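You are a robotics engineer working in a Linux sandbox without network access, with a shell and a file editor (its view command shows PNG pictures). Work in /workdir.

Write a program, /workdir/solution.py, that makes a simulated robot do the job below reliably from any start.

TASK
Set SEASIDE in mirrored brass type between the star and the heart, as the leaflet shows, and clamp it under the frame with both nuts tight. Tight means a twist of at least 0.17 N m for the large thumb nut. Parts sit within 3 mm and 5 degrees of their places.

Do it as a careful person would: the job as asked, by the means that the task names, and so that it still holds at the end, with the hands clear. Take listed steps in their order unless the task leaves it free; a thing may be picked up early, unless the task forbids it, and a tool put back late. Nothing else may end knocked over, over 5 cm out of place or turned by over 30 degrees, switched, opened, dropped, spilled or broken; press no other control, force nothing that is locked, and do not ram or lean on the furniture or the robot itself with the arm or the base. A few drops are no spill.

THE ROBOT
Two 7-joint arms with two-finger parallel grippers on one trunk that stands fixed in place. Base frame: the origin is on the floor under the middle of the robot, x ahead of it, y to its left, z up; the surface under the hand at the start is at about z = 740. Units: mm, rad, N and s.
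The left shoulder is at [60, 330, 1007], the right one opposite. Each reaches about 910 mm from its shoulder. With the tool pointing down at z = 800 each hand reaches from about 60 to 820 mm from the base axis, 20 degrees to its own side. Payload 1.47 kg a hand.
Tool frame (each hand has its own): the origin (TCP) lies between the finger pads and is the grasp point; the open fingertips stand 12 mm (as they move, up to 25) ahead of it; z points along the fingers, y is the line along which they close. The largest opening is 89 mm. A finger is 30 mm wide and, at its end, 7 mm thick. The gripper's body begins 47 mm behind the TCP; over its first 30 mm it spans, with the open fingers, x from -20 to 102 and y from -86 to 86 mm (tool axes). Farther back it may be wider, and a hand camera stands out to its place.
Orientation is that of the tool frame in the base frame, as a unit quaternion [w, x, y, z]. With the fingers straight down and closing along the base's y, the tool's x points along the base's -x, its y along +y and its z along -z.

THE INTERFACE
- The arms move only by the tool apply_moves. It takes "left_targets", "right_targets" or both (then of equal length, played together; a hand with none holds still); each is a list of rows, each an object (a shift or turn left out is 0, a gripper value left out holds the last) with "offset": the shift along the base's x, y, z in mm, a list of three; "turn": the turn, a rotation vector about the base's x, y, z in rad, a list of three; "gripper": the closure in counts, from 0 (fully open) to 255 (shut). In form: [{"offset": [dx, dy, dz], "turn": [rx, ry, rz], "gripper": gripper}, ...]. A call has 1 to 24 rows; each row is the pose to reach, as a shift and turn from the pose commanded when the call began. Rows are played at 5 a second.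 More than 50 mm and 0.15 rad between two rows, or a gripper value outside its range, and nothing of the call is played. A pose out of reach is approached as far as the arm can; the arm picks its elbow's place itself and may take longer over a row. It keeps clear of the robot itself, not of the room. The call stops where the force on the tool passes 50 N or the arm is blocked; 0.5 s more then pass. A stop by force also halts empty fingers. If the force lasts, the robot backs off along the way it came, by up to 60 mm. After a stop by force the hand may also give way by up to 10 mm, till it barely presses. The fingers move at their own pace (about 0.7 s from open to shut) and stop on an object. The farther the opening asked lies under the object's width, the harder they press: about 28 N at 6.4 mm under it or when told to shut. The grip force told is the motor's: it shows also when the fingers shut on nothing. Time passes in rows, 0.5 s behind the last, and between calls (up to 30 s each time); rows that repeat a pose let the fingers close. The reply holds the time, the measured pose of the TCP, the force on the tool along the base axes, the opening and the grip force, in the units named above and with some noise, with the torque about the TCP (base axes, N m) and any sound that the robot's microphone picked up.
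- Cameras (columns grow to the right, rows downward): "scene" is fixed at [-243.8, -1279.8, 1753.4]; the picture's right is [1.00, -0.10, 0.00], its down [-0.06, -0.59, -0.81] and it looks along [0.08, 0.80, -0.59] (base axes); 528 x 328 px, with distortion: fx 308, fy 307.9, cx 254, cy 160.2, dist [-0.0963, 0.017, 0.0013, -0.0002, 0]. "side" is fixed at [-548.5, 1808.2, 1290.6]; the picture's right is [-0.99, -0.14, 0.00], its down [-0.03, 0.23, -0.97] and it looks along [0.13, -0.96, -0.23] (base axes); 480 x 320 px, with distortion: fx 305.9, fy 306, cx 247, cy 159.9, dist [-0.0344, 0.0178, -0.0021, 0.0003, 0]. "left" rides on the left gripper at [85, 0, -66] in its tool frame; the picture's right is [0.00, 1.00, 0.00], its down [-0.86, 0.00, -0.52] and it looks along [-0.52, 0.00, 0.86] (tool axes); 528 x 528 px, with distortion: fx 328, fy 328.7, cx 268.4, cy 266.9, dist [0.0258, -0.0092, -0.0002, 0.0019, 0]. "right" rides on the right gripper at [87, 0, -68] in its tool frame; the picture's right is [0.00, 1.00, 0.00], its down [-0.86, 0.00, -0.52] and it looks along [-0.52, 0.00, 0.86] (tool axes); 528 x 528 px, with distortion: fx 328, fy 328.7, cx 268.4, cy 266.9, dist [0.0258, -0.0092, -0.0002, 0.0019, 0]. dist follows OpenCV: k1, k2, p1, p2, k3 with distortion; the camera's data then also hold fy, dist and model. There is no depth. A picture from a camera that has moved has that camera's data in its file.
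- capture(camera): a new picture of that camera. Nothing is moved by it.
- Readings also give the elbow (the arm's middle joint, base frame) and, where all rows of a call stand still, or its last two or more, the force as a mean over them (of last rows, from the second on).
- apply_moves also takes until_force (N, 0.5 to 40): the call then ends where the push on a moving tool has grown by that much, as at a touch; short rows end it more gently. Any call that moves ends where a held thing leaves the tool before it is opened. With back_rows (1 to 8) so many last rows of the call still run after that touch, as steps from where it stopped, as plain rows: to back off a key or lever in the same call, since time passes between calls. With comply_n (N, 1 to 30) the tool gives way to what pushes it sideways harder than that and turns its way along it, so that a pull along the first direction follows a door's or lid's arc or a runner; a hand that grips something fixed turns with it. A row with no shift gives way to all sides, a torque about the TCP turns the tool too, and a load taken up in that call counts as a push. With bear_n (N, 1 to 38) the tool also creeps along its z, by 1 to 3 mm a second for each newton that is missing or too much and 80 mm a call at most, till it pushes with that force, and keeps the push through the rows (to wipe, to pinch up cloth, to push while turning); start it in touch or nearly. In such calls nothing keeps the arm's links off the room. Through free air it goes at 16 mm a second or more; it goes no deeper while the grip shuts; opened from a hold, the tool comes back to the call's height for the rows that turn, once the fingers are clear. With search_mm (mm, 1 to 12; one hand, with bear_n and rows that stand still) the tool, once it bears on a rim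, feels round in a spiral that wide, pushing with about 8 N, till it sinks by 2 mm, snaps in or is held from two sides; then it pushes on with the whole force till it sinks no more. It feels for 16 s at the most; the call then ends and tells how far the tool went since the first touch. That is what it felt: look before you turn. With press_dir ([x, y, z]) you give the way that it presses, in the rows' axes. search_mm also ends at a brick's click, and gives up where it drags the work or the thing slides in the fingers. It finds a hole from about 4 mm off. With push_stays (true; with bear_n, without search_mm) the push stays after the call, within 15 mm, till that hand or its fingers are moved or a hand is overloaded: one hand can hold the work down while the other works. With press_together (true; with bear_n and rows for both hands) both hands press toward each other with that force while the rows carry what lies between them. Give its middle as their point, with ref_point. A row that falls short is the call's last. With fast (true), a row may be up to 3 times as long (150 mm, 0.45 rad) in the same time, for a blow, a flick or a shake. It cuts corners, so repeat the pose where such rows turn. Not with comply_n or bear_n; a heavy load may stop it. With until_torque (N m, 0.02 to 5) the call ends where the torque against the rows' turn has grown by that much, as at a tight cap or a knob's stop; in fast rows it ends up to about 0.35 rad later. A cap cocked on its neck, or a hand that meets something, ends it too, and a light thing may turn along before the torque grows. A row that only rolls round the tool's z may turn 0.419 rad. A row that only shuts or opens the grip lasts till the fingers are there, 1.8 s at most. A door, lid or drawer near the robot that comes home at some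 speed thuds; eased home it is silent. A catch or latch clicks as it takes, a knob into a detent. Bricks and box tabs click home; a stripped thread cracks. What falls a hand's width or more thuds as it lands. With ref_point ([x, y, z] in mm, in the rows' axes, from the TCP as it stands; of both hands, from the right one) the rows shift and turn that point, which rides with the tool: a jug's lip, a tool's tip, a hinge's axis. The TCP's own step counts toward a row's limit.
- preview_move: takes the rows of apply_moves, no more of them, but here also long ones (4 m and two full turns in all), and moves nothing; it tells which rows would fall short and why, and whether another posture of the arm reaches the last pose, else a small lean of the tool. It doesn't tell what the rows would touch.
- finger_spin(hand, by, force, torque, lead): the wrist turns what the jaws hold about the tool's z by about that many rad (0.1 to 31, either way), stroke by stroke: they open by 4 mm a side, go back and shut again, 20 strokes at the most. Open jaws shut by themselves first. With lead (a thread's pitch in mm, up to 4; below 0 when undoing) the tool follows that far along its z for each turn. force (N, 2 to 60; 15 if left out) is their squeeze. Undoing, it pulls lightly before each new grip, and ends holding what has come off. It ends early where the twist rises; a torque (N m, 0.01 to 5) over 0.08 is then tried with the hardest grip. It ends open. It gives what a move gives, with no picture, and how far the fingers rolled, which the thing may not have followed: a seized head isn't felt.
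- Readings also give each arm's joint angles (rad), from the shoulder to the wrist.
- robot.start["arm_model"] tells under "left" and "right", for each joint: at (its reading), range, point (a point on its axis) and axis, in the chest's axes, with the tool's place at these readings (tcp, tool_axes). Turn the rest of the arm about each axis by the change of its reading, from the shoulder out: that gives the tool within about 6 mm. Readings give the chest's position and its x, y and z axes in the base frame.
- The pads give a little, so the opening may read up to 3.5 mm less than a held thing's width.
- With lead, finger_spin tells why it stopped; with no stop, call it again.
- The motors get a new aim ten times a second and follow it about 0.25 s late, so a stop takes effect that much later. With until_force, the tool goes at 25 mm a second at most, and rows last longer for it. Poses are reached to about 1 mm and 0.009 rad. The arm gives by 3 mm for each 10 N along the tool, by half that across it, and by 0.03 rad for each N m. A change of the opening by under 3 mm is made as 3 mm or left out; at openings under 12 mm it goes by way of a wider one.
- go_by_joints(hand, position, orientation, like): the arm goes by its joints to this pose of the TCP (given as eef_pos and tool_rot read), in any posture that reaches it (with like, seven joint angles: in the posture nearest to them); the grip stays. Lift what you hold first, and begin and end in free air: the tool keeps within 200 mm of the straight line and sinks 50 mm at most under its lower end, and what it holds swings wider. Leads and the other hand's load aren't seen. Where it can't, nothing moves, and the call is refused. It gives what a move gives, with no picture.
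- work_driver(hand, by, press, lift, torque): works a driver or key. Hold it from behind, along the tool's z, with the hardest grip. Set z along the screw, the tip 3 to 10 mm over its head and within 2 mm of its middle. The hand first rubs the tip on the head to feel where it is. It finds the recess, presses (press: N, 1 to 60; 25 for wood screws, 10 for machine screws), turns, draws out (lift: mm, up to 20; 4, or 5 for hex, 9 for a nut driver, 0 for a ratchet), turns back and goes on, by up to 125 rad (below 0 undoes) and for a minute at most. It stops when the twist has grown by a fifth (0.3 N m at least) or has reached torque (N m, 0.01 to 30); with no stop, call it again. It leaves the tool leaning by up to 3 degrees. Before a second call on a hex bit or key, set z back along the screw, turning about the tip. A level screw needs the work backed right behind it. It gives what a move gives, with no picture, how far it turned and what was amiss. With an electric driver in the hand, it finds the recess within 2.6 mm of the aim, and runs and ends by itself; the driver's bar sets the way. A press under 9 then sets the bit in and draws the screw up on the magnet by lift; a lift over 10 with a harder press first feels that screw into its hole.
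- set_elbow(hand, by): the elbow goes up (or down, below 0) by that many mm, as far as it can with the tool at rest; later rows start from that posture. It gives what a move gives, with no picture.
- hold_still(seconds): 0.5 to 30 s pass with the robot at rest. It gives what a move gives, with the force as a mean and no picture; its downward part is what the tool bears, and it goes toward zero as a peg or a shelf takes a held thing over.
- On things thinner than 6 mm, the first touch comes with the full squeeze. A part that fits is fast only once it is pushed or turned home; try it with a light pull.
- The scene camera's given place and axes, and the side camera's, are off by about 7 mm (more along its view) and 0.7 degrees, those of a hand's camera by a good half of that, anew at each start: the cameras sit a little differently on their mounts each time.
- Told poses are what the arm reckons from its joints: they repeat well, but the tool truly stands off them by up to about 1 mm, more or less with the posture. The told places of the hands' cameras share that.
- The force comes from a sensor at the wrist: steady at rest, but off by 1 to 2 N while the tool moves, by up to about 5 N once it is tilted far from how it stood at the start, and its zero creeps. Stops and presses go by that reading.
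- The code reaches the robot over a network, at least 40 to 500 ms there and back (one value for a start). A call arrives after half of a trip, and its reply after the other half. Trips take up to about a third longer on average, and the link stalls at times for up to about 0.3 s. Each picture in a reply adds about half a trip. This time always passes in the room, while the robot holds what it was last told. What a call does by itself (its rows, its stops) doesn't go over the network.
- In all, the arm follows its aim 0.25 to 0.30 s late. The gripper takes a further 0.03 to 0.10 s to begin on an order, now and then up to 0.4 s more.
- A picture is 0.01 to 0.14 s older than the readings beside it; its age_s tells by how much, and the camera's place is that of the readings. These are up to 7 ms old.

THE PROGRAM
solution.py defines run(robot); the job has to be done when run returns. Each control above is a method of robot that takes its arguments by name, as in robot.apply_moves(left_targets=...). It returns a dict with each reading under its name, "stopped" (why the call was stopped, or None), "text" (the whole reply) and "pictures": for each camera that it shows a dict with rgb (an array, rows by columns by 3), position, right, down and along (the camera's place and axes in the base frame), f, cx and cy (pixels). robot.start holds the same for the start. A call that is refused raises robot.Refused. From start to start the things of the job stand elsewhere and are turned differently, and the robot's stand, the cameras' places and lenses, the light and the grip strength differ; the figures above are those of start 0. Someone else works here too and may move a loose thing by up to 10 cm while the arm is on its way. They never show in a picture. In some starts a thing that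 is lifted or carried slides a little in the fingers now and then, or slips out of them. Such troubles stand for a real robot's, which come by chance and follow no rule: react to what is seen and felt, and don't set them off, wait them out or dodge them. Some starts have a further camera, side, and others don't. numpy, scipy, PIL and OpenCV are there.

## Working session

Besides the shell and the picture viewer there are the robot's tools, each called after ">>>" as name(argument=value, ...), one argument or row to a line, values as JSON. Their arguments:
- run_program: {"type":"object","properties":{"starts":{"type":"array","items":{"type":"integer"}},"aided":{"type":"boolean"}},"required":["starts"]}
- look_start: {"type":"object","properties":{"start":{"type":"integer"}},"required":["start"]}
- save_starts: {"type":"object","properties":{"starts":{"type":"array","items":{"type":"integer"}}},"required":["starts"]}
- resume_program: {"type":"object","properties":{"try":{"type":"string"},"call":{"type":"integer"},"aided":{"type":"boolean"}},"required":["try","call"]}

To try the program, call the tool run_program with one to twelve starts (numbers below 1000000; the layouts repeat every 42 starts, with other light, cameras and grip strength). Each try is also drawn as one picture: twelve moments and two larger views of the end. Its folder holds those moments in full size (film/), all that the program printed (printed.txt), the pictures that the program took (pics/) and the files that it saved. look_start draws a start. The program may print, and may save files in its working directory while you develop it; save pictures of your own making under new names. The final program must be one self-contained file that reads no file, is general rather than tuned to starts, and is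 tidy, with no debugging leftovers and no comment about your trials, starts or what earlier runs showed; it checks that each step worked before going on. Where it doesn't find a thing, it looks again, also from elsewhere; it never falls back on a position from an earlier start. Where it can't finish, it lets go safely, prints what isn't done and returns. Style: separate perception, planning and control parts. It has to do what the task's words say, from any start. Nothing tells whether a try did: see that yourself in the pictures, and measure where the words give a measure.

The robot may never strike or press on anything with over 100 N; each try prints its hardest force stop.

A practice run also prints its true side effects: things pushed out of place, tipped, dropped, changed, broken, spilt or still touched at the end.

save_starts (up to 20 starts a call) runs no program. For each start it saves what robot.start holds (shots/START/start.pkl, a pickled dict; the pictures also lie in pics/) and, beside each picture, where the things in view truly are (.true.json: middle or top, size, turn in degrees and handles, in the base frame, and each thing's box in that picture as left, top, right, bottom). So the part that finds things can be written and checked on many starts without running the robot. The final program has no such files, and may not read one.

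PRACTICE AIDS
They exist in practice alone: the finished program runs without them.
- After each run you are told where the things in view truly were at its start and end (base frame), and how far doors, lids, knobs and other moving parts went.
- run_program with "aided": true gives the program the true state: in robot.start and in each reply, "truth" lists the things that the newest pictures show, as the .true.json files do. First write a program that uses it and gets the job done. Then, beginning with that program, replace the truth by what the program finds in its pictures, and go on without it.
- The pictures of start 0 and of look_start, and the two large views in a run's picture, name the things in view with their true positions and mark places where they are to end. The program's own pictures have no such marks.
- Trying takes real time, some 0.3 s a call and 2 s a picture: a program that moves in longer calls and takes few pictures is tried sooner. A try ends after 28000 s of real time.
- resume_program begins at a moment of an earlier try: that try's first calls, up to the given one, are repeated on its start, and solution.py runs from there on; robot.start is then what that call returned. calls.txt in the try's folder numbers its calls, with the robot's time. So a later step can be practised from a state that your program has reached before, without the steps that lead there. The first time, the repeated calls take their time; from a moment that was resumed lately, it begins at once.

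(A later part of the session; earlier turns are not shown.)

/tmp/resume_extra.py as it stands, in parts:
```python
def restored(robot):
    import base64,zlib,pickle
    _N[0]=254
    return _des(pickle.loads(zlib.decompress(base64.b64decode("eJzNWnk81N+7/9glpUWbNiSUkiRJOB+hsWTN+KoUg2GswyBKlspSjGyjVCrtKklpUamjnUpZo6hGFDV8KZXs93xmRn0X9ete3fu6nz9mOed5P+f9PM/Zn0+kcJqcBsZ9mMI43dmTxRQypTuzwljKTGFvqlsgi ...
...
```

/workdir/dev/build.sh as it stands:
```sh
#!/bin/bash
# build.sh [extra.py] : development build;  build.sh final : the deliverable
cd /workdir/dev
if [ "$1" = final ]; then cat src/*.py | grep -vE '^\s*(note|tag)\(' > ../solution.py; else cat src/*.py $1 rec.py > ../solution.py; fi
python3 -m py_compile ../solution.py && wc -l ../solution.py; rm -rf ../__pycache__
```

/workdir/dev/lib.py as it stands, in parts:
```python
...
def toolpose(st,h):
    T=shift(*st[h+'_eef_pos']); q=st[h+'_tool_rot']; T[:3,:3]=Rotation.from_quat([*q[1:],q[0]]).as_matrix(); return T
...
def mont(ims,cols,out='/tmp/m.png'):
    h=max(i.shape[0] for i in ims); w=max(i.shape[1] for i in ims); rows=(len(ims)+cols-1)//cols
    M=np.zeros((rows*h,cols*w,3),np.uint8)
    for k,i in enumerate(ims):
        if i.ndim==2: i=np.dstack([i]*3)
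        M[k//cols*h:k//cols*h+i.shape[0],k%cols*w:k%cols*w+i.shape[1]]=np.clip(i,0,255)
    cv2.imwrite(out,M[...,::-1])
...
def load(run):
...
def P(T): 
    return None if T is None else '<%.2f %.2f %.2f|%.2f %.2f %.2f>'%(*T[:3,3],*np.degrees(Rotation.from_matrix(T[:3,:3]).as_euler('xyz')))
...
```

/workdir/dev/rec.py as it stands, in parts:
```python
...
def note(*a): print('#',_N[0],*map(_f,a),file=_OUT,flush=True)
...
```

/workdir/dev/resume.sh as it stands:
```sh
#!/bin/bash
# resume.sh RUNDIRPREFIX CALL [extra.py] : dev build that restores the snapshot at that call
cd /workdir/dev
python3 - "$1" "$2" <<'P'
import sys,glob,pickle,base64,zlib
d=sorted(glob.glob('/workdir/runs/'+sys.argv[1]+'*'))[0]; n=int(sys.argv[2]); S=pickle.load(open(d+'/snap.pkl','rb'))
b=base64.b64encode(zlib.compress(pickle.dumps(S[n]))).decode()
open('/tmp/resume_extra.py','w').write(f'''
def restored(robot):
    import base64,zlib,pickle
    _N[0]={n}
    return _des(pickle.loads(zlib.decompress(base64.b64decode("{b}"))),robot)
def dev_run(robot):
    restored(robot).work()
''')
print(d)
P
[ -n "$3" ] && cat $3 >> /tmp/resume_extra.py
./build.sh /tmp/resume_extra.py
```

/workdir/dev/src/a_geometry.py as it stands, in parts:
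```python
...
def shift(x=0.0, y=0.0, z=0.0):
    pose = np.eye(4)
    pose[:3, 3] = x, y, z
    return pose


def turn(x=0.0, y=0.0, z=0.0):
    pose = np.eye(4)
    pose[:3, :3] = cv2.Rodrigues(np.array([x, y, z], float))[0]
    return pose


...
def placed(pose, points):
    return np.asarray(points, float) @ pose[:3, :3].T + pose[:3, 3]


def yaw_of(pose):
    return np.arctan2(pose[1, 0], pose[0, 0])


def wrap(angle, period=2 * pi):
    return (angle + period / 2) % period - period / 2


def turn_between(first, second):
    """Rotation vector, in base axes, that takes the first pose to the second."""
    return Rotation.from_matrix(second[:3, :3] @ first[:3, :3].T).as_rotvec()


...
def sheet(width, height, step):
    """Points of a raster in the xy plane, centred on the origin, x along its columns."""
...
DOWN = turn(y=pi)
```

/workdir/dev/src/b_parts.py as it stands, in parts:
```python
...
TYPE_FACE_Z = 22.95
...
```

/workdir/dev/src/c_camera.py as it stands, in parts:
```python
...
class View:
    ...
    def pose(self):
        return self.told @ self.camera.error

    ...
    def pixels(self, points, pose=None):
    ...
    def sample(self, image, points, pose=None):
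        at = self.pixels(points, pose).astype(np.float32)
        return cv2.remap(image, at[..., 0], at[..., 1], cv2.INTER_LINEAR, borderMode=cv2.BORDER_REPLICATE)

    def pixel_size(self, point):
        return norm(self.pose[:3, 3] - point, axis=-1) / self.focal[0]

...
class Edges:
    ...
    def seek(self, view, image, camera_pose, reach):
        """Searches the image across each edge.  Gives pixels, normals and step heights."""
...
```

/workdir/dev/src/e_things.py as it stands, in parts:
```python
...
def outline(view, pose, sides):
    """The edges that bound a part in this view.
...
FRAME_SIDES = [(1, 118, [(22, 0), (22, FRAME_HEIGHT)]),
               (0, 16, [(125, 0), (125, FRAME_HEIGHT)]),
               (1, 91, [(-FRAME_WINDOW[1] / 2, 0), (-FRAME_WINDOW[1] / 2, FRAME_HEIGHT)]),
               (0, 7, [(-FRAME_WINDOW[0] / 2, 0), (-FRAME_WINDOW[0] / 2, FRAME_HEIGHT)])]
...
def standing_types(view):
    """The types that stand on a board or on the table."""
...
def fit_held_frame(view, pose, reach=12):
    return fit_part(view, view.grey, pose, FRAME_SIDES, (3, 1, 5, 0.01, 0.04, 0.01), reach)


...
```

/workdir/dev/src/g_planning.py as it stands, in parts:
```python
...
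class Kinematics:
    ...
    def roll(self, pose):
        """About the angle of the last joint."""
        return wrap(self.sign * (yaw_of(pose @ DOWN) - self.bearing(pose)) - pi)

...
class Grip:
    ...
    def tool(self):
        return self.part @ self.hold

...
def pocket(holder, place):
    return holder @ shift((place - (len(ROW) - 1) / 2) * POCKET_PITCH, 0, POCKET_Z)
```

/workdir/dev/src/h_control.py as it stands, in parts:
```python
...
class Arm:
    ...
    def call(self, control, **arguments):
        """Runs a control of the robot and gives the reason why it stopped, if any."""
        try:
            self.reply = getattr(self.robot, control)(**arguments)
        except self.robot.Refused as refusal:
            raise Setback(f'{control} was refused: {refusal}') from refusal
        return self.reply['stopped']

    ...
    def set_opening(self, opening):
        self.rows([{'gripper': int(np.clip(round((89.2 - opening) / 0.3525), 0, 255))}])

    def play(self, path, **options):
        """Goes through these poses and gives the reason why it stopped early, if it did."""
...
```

```bash
cd /workdir/dev && tail -25 ../runs/015_start2/calls.txt | head -4 | cut -c1-150; cat > e5.py <<'E'
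def dev_run(robot):
    job=restored(robot); _N[0]=302
    arm=job.right; arm.call('hold_still',seconds=0.5); arm.aim=arm.pose
    def rolled(a): return shift(*arm.aim[:3,3])@turn(z=-a)@shift(*-arm.aim[:3,3])@arm.aim
    def yaw():
        r=robot.capture(camera='right'); return [t['yaw'] for t in r['truth'] if 'nut' in t['name'] and t['centre'][1]>0]
    def tq(): return arm.reply['right_torque'][2],'roll',arm.kinematics.roll(arm.pose),'nut',yaw()
    arm.play([rolled(a) for a in np.arange(1,7)*0.4]); note('pre',*tq())
    for limit in (0.03,0.06,0.1,0.15,0.2,0.25,0.3,0.35,0.4,0.5):
        st=arm.play([rolled(a) for a in np.arange(1,21)*0.03],until_torque=limit); note('limit',limit,bool(st),*tq())
        arm.set_opening(36); note('   open',*tq())
        if not st: arm.play([rolled(-0.3),rolled(-0.6)])
        arm.set_opening(0)
    for k in range(8):
        arm.play([rolled(-0.04)]); note('undo',*tq())
    arm.set_opening(36)
E
./resume.sh 014 254 e5.py
```

```text
302 645.4 s apply_moves
303 647.8 s apply_moves
304 648.7 s apply_moves
305 651.5 s apply_moves
/workdir/runs/014_start2
1384 ../solution.py
```

>>> resume_program(
  try="015_start2",
  call=302,
  aided=true,
)

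```text
start 2: the program ran to its end; ended at 726 s after 75 calls; force stops 0; side effects: none; picture: runs/016_start2/film.png
truly, at the start (base frame, mm): type holder middle [611.0, -126.0, 760.0], turned 22.0 degrees; star type middle [612.0, 118.0, 760.0], turned -90.0 degrees; letter s type middle [674.0, 184.0, 760.0], turned -79.0 degrees; letter e type middle [540.0, 298.0, 760.0], turned -82.0 degrees; letter a type middle [540.0, 118.0, 760.0], turned -90.0 degrees; letter s type middle [623.0, 224.0, 760.0], turned -108.0 degrees; letter i type middle [540.0, 238.0, 760.0], turned -96.0 degrees; letter d type middle [684.0, 238.0, 760.0], turned 90.0 degrees; letter e type middle [612.0, 178.0, 760.0], turned -180.0 degrees; heart type middle [540.0, 178.0, 760.0], turned -85.0 degrees; clamp frame middle [662.0, -381.0, 759.0], turned -89.0 degrees; large thumb nut middle [560.0, -313.0, 758.0], turned -89.0 degrees; large thumb nut middle [544.0, -361.0, 758.0], turned 9.0 degrees; type board middle [610.0, 220.0, 744.0], turned -90.0 degrees; letter t type middle [612.0, 298.0, 760.0], turned 85.0 degrees; letter f type middle [684.0, 118.0, 760.0], turned -90.0 degrees
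truly, at the end (base frame, mm): type holder middle [399.0, -87.0, 760.0], turned 84.0 degrees; star type middle [407.0, -3.0, 766.0], turned 84.0 degrees; letter s type middle [405.0, -25.0, 766.0], turned -95.0 degrees; letter e type middle [403.0, -45.0, 766.0], turned 84.0 degrees; letter a type middle [401.0, -66.0, 766.0], turned 85.0 degrees; letter s type middle [399.0, -87.0, 766.0], turned -95.0 degrees; letter i type middle [397.0, -108.0, 766.0], turned -96.0 degrees; letter d type middle [395.0, -129.0, 766.0], turned 85.0 degrees; letter e type middle [393.0, -150.0, 766.0], turned 84.0 degrees; heart type middle [391.0, -171.0, 766.0], turned 84.0 degrees; clamp frame middle [400.0, -87.0, 763.0], turned -96.0 degrees; large thumb nut middle [409.0, 24.0, 777.0], turned -112.0 degrees; large thumb nut middle [388.0, -198.0, 777.0], turned -11.0 degrees; type board middle [610.0, 220.0, 744.0], turned -90.0 degrees; letter f type middle [684.0, 118.0, 760.0], turned -90.0 degrees; letter t type middle [612.0, 298.0, 760.0], turned 85.0 degrees
```

```bash
cd /workdir/runs/016_start2 && grep -E '^#|Error' trace.txt | cut -c1-100
```

```text
# 305 pre 0.02 roll -0.10 nut [-70.00]
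# 307 limit 0.03 True -0.04 roll 0.13 nut [-83.00]
# 309    open 0.00 roll 0.11 nut [-83.00]
# 312 limit 0.06 True -0.05 roll 0.22 nut [-89.00]
# 314    open 0.00 roll 0.22 nut [-89.00]
# 317 limit 0.10 True -0.07 roll 0.32 nut [-95.00]
# 319    open 0.00 roll 0.32 nut [-95.00]
# 322 limit 0.15 True -0.07 roll 0.40 nut [-100.00]
# 324    open 0.00 roll 0.40 nut [-100.00]
# 327 limit 0.20 True -0.07 roll 0.48 nut [-104.00]
# 329    open 0.00 roll 0.48 nut [-104.00]
# 332 limit 0.25 False 0.14 roll 1.07 nut [-109.00]
# 334    open -0.01 roll 1.08 nut [-109.00]
# 338 limit 0.30 False 0.16 roll 1.07 nut [-110.00]
# 340    open 0.01 roll 1.08 nut [-110.00]
# 344 limit 0.35 False 0.13 roll 1.07 nut [-111.00]
# 346    open 0.00 roll 1.08 nut [-111.00]
# 350 limit 0.40 False 0.21 roll 1.07 nut [-113.00]
# 352    open 0.00 roll 1.08 nut [-113.00]
# 356 limit 0.50 False 0.14 roll 1.07 nut [-113.00]
# 358    open 0.00 roll 1.08 nut [-113.00]
# 362 undo -0.17 roll 0.44 nut [-113.00]
# 364 undo -0.10 roll 0.40 nut [-113.00]
# 366 undo -0.11 roll 0.36 nut [-113.00]
# 368 undo -0.12 roll 0.32 nut [-113.00]
# 370 undo -0.10 roll 0.28 nut [-113.00]
# 372 undo -0.14 roll 0.24 nut [-113.00]
# 374 undo -0.16 roll 0.20 nut [-112.00]
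# 376 undo -0.19 roll 0.16 nut [-112.00]
```

```bash
cd /workdir/dev && cat > t25.py <<'E'
from lib import *
V=load('014')
ims=[]
for n in (207,210,213,219):
    v=V[n]; hold=[t for t in v.tags if t[0]=='inframe'][0][1]
    T,share,e=fit_held_frame(v,v.tool@inv(hold))
    ed=outline(v,T,FRAME_SIDES)
    found,normal,h=ed.seek(v,v.grey,inv(T)@v.pose,4)
    at=v.pixels(ed.points,inv(T)@v.pose); r=((found-at)*normal).sum(1)*v.pixel_size(placed(T,ed.points))
    print(n,P(inv(v.tool)@T),share,'cam',placed(inv(T),v.pose[:3,3]))
    for key in sorted({(round(p[1],1),l[1]) for p,l in zip(ed.points,ed.lighter) if abs(l[1])>.5}):
        m=(abs(ed.points[:,1]-key[0])<.1)&(ed.lighter[:,1]==key[1])
        print('  y',key[0],[ '%.2f'%np.median(r[m&(abs(ed.points[:,0]-x)<20)]) if (m&(abs(ed.points[:,0]-x)<20)).any() else '-' for x in (-100,-60,-20,20,60,100)])
    for key in sorted({round(p[0],1) for p,l in zip(ed.points,ed.lighter) if abs(l[0])>.5}):
        m=(abs(ed.points[:,0]-key)<.1)&(abs(ed.lighter[:,0])>.5); print('  x',key,'%.2f'%np.median(r[m]))
    if n in(207,210,219):
        pts=placed(T@shift(-60,0,6),sheet(150,60,0.125)); im=v.sample(v.rgb,pts); im=np.ascontiguousarray(np.clip((im/255)**0.6*300,0,255).astype(np.uint8))
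        for x,y in [(-112+3.5*np.cos(a),3.5*np.sin(a)) for a in np.arange(0,6.28,.3)]+[(x,s*9.4) for x in range(-94,15,4) for s in(-1,1)]+[(x,s*22) for x in range(-120,15,4) for s in(-1,1)]+[(x,y) for x in(-125,-94.3) for y in range(-8,9,2)]:
            cv2.circle(im,(int(round(600+8*(x+60))),int(round(240+8*y))),1,(255,0,0),-1)
        ims.append(im[40:440])
mont(ims,1)
E
python3 t25.py
```

```text
207 <-28.06 -0.11 14.27|-179.94 0.07 -179.86> 0.5636363636363636 cam [-119.39   -1.97   88.36]
  y -22.0 ['-0.10', '-0.23', '-', '-0.61', '-0.76', '-']
  y -9.4 ['-0.51', '-0.48', '-0.66', '-0.79', '-0.56', '-']
  y 9.4 ['-0.52', '-0.59', '-1.55', '-1.68', '-1.68', '-']
  y 22.0 ['-0.11', '-0.11', '-', '-0.21', '-0.27', '-']
  x -125.0 -0.17
  x -94.3 -0.23
210 <-28.06 -0.03 14.31|-179.93 0.01 -179.89> 0.5684210526315789 cam [-119.48   -1.97   88.27]
  y -22.0 ['-0.15', '-0.21', '-', '-0.50', '-0.61', '-']
  y -9.4 ['-0.52', '-0.58', '-0.87', '-0.80', '-0.71', '-']
  y 9.4 ['-0.50', '-1.42', '-1.52', '-1.62', '-1.54', '-']
  y 22.0 ['-0.14', '-0.16', '-', '-0.29', '-0.33', '-']
  x -125.0 -0.17
  x -94.3 -0.28
213 <-28.12 -0.24 14.14|179.54 0.22 -179.77> 0.5684754521963824 cam [-119.21   -2.81   88.53]
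  y -22.0 ['-0.09', '-0.25', '-', '-0.88', '-1.08', '-']
  y -9.4 ['-0.50', '-0.45', '-0.34', '-0.51', '-0.33', '-']
  y 9.4 ['-0.07', '-0.07', '-1.58', '-1.80', '-1.90', '-']
  y 22.0 ['-0.05', '-0.05', '-', '-0.08', '-0.07', '-']
  x -125.0 -0.09
  x -94.3 0.13
219 <-27.96 0.06 15.15|-179.79 -0.31 -179.92> 0.454320987654321 cam [-119.88   -1.77   88.45]
  y -22.0 ['-0.04', '-0.05', '-', '-0.10', '-0.14', '-']
  y -9.4 ['0.08', '0.51', '-1.06', '-1.31', '-0.77', '-']
  y 9.4 ['-0.53', '-0.97', '-0.63', '-1.56', '-1.63', '-']
  y 22.0 ['-0.06', '-0.08', '-', '-0.11', '-0.10', '-']
  x -125.0 -0.16
  x -94.3 0.31
```

View /tmp/m.png

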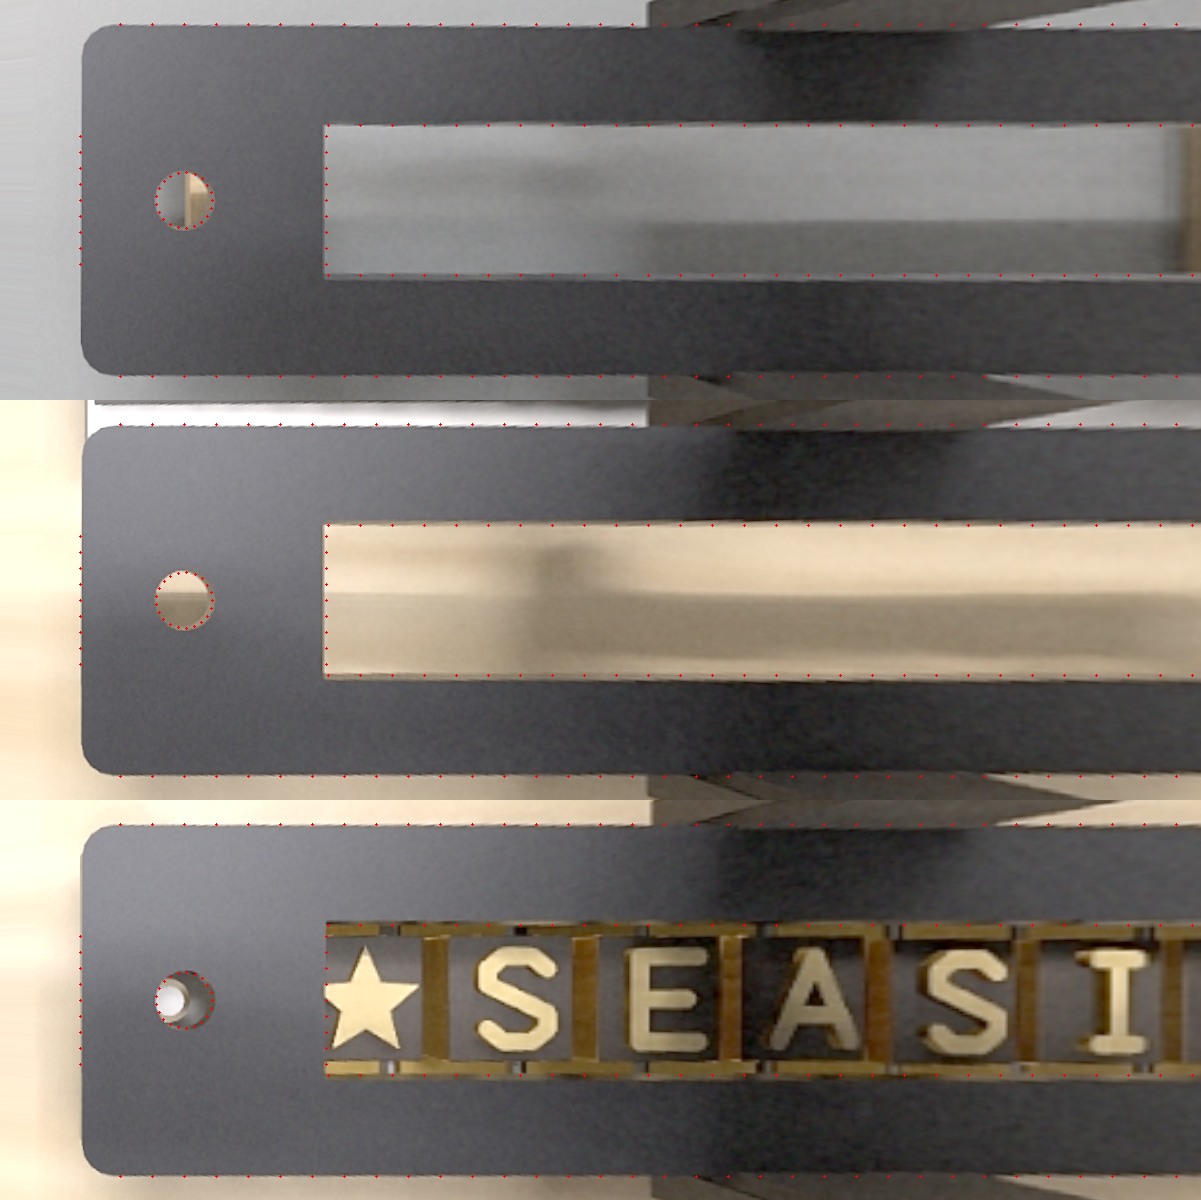

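```bash
cd /workdir/dev && cat > t26.py <<'E'
from lib import *
import re
run=sys.argv[1]
d=sorted(glob.glob(f'/workdir/runs/{run}*'))[0]
L=pickle.load(open(d+'/log.pkl','rb')); V=load(run); S=pickle.load(open(d+'/snap.pkl','rb'))
tr=open(d+'/trace.txt').read()
for m in re.finditer(r'# (\d+) insert (\w+) (\S+)',tr):
    n=int(m[1]); v=V[n-2]; t=[t for t in v.tags if t[0]=='inhand'][0]; hold=t[2]
    snap=S[min(k for k in S if k>n)][2]; holder=snap['holder']; place=snap['steps'][0][1]-1 if snap['steps'][0][0]=='set_type' else 8
    seat=pocket(holder,place)
    e=[inv(seat)@toolpose(L[k]['reply'],'left')@inv(hold) for k in (n-1,n)]
    T=v.tool@inv(hold); s=np.sign(placed(inv(T),v.pose[:3,3])[0])
    pts=sheet(40,10,0.1)+(0,0,TYPE_FACE_Z); pts[...,0]*=s
    rgb=v.sample(v.rgb,placed(T,pts)).mean(0); x=pts[0,:,0]*s
    b=rgb[:,0]-rgb[:,2]; dd=b[8:]-b[:-8]; xm=x[4:-4]; k=np.argmax(dd*(np.abs(xm-9)<5))
    gr=rgb.mean(1); d2=gr[:-8]-gr[8:]; k2=np.argmax(d2*(np.abs(xm+9)<4))
    nxt=V[min(k for k in V if k>n+12)]
    print(m[2],m[3],'above',P(e[0]),'end',P(e[1]),'s',s,'inhand near %.1f far %.1f'%(s*(xm[k]-9),s*(xm[k2]+9)))
E
python3 t26.py 014
```

```text
heart 6.74 above <0.16 -0.49 36.54|0.16 0.01 0.07> end <-0.56 -0.36 6.74|0.16 0.01 0.07> s 1.0 inhand near -1.8 far -1.0
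E 0.14 above <0.91 -0.57 36.32|0.01 -0.16 0.03> end <-0.16 0.14 0.12|0.01 -0.16 -0.05> s -1.0 inhand near 1.0 far 2.9
D -2.00 above <-0.11 -0.17 36.43|0.08 -0.08 -0.03> end <0.04 -0.65 -0.15|0.08 0.08 -0.03> s -1.0 inhand near 1.7 far 1.9
I -2.00 above <0.20 -0.75 36.85|-0.25 0.07 0.23> end <-0.21 -0.56 -0.03|-0.09 0.24 0.06> s -1.0 inhand near 1.4 far 1.1
S -0.06 above <-0.19 0.36 36.35|0.08 0.08 -0.11> end <-0.13 -0.33 -0.05|0.08 0.08 -0.11> s -1.0 inhand near 1.1 far 0.6
A 5.34 above <0.18 0.60 36.36|-0.01 0.16 -0.04> end <0.20 0.40 5.36|-0.01 0.16 -0.04> s 1.0 inhand near -1.7 far -1.0
E -0.26 above <-0.63 -0.27 36.33|-0.08 -0.08 0.12> end <-0.04 -0.67 -0.26|-0.16 -0.01 0.12> s -1.0 inhand near 0.6 far 0.1
S -0.36 above <-0.79 -0.18 36.53|-0.24 -0.09 -0.12> end <-0.10 -0.47 -0.36|-0.16 -0.01 -0.12> s -1.0 inhand near 1.7 far 1.4
star 4.94 above <-0.39 0.97 36.35|0.08 0.08 0.01> end <0.32 -0.17 4.95|0.08 0.08 0.01> s 1.0 inhand near -1.7 far -3.4
```

```bash
cd /workdir/dev && cat > t22.py <<'E'
from lib import *
V=load(sys.argv[1])
R=[]
for n,v in V.items():
    if v.side!='left' or abs(v.tool[2,3]-840)>3: continue
    for t in standing_types(v):
        if abs(t.pose[2,3]-747.3)>1 or t.pose[0,3]<500: continue
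        tr=[q for q in v.truth if 'type' in q['name'] and norm(np.array(q['centre'])[:2]-t.pose[:2,3])<6 and len(q['centre'])==3 and q['centre'][2]<762 and q['size'][0]<40]
        if not tr: continue
        e=v.tool[:3,:3].T@np.r_[t.pose[:2,3]-tr[0]['centre'][:2],0]
        ray=placed(inv(v.tool),placed(t.pose,(0,0,24.7)))-placed(inv(v.tool),v.pose[:3,3])
        R.append((n,np.degrees(yaw_of(v.tool@DOWN)),ray[0]/ray[2],ray[1]/ray[2],e[0],e[1],np.degrees(wrap(yaw_of(t.pose)-radians(tr[0]['yaw']),pi/2))))
R=np.array(R)
for n in np.unique(R[:,0]):
    r=R[R[:,0]==n]; k=np.argmin(np.hypot(r[:,2]+.15,r[:,3]))
    print(n,'yaw %.0f'%r[0,1],len(r),'centre',r[k,4:],'mean',r[:,4:].mean(0))
v=[v for v in V.values() if v.side=='left'][0]
print(v.camera.error[:3,3],np.degrees(Rotation.from_matrix(v.camera.error[:3,:3]).as_rotvec()))
E
python3 t22.py 014; grep -E '^# [0-9]+ plan' ../runs/014_start2/trace.txt | head -11 | cut -c1-110
```

```text
44.0 yaw 95 6 centre [0.35 0.31 0.07] mean [ 0.01  0.28 -0.05]
64.0 yaw 180 5 centre [-0.48  0.62  0.31] mean [-0.69  0.73  0.11]
80.0 yaw 90 4 centre [ 0.57  0.29 -0.08] mean [ 0.27  0.56 -0.16]
96.0 yaw 84 3 centre [0.43 0.07 0.12] mean [0.23 0.04 0.08]
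112.0 yaw 72 1 centre [ 0.45  0.12 -0.08] mean [ 0.45  0.12 -0.08]
128.0 yaw 90 3 centre [0.52 0.28 0.07] mean [ 0.09  0.34 -0.11]
148.0 yaw -82 3 centre [-0.71 -0.23  0.01] mean [-1.19  0.37 -0.25]
165.0 yaw 100 1 centre [ 0.31  0.09 -0.69] mean [ 0.31  0.09 -0.69]
181.0 yaw 90 3 centre [0.47 0.5  0.03] mean [-0.12  0.53 -0.11]
[1.4  2.19 9.51] [-0.47  0.01  0.23]
# 22 plan <610.8 -126.7 740.0|0.0 0.0 21.8> <0.0 -0.0 25.3|180.0 0.0 -0.0> 72 2.45
# 44 plan <539.1 177.3 747.3|0.0 0.0 -84.9> <7.0 -0.0 34.5|180.0 0.0 -0.0> 30 7.92
# 64 plan <611.8 176.8 747.3|0.0 0.0 -179.7> <7.0 0.0 34.5|180.0 0.0 180.0> 30 5.35
# 80 plan <683.1 237.2 747.3|0.0 0.0 89.9> <7.0 0.0 34.5|180.0 0.0 180.0> 30 2.19
# 96 plan <539.3 237.4 747.3|0.0 0.0 84.1> <7.0 0.0 34.5|180.0 0.0 180.0> 30 2.02
# 112 plan <622.1 223.5 747.3|0.0 0.0 71.9> <7.0 0.0 34.5|180.0 0.0 180.0> 30 2.44
# 128 plan <539.1 117.2 747.3|0.0 0.0 -89.9> <7.0 -0.0 34.5|180.0 0.0 -0.0> 30 8.09
# 148 plan <540.4 297.6 747.3|0.0 0.0 -82.0> <7.0 0.0 34.5|180.0 0.0 180.0> 30 8.76
# 165 plan <673.4 183.3 747.3|0.0 0.0 100.3> <7.0 0.0 34.5|180.0 0.0 180.0> 30 2.56
# 181 plan <610.9 117.3 747.3|0.0 0.0 -90.0> <7.0 -0.0 34.5|180.0 0.0 -0.0> 30 8.09
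# 201 plan <661.3 -380.9 752.3|0.0 0.0 -88.8> <-28.0 0.0 19.1|180.0 0.0 180.0> 60 0.35
```

```bash
cd /workdir/dev && cat > t27.py <<'E'
from lib import *
run=sys.argv[1]
d=sorted(glob.glob(f'/workdir/runs/{run}*'))[0]
S=pickle.load(open(d+'/snap.pkl','rb')); V=load(run)
for side in ('left','right'):
    c=S[sorted(S)[1]][2][side][2]['camera'][2]
    vs=[v for v in V.values() if v.side==side]
    print(side,'program',P(c['error']),'lib',P(vs[0].camera.error))
    print([P(m) for m in c['told_mounts']], P(vs[0].camera.told_mount))
    ms=np.array(vs[0].camera.told_mounts); print(ms[:,:3,3].std(0), np.degrees([turn_between(vs[0].camera.told_mount,m) for m in ms]).std(0))
v=V[44]
print([t for t in v.truth if 'heart' in t['name']],[(t.glyph,P(t.pose)) for t in standing_types(v) if t.glyph=='heart'])
E
python3 t27.py 014
```

```text
left program <1.95 2.02 9.43|-0.44 0.03 0.25> lib <1.40 2.19 9.51|-0.47 0.02 0.23>
['<86.50 -0.70 -67.80|-31.18 -0.05 89.98>', '<86.58 -0.53 -67.66|-31.15 -0.01 89.98>', '<86.40 -0.68 -67.75|-31.21 -0.04 89.97>'] <86.66 -0.09 -67.74|-31.13 -0.01 89.99>
[0.42 0.37 0.14] [0.06 0.05 0.04]
right program <-1.77 -0.55 -8.15|0.36 0.13 0.07> lib <-1.64 -0.78 -8.27|0.36 0.07 0.02>
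['<86.60 -0.10 -67.20|-31.15 -0.07 89.97>', '<87.02 -0.24 -67.30|-31.17 -0.01 89.98>', '<86.59 0.08 -67.28|-31.13 -0.05 90.00>'] <86.49 -0.22 -67.28|-31.15 0.04 90.00>
[0.19 0.2  0.17] [0.04 0.04 0.05]
[{'name': 'heart type', 'centre': [540.0, 178.0, 760.0], 'size': [18.0, 26.0, 25.0], 'yaw': -85.0, 'tilt': 0, 'foot_top_z': [747.0, 772.0]}] [('heart', '<539.72 177.63 747.30|0.00 0.00 -84.93>')]
```

```bash
cd /workdir/dev && cat > t28.py <<'E'
from lib import *
run=sys.argv[1]
d=sorted(glob.glob(f'/workdir/runs/{run}*'))[0]
L=pickle.load(open(d+'/log.pkl','rb')); V=load(run)
print({k:(v if k!='pictures' else {a:{x:y for x,y in b.items() if x!='rgb'} for a,b in v.items()}) for k,v in L[44]['reply'].items() if k!='truth'})
for side in ('left','right'):
    vs=[v for v in V.values() if v.side==side]
    A=[];b=[]
    for v in vs:
        T=toolpose(L[v.n-1]['reply'],side); A.append(np.c_[T[:3,:3],np.eye(3)]); b.append(v.told[:3,3]-T[:3,3])
    A=np.vstack(A);b=np.hstack(b); A=A[:,:5]; x=np.linalg.lstsq(A,b,rcond=None)[0]; print(side,x,'resid',(b-A@x).reshape(-1,3).std(0))
    if side=='left':
      for v in vs[:14]:
        T=toolpose(L[v.n-1]['reply'],side); print(v.n,P(T),v.told[:3,3]-placed(T,[x[0],0,x[2]]))
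E
python3 t28.py 014
```

```text
{'stopped': None, 'text': 'taken', 'taken': '', 'pictures': {'left': {'position': array([541.8, 156.5, 907.8]), 'right': array([-1.  , -0.08,  0.  ]), 'down': array([-0.07,  0.85,  0.52]), 'along': array([-0.04,  0.52, -0.86]), 'f': 328.0, 'cx': 268.4, 'cy': 266.9, 'fy': 328.7, 'dist': array([ 0.03, -0.01, -0.  ,  0.  ,  0.  ]), 'model': 'radial', 'age_s': 0.038}}}
left [ 86.58   0.02 -67.75   0.23  -0.47] resid [0.15 0.19 0.14]
11 <516.20 271.10 1030.20|-179.99 9.28 -162.80> [ 0.17 -0.51 -0.09]
14 <529.80 259.50 1029.70|179.88 9.18 179.99> [ 0.17 -0.68  0.02]
17 <453.70 -86.40 1099.70|179.97 9.06 179.65> [ 0.27 -0.75 -0.07]
33 <294.20 -86.60 1000.50|-179.99 9.06 -179.88> [ 0.27 -0.32  0.03]
36 <349.90 -81.20 900.40|-179.96 11.38 174.59> [ 0.1  -0.51 -0.14]
39 <449.40 -91.00 900.50|179.78 11.36 -5.67> [ 0.42 -0.36  0.04]
44 <534.00 243.30 839.90|179.84 0.01 -85.06> [ 0.15 -0.55  0.16]
52 <382.90 -277.60 824.50|-179.84 0.01 84.49> [ 0.19 -0.47 -0.04]
56 <392.90 -165.30 794.50|-179.92 -0.08 84.49> [ 0.09 -0.38 -0.16]
64 <545.50 177.50 840.00|179.89 0.00 0.00> [ 0.22 -0.64  0.15]
71 <398.30 -102.60 824.30|179.99 0.16 -95.51> [ 0.23 -0.23  0.1 ]
80 <684.70 304.50 839.90|-180.00 -0.32 -90.32> [ 0.19 -0.51 -0.14]
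87 <398.70 -81.00 824.70|179.84 -0.01 -95.51> [-0.07 -0.51 -0.26]
96 <546.30 302.90 840.30|179.92 -0.09 -96.16> [ 0.59 -0.51  0.12]
right [ 86.55  -0.13 -67.27  -0.14  -0.07] resid [0.2  0.15 0.18]
```

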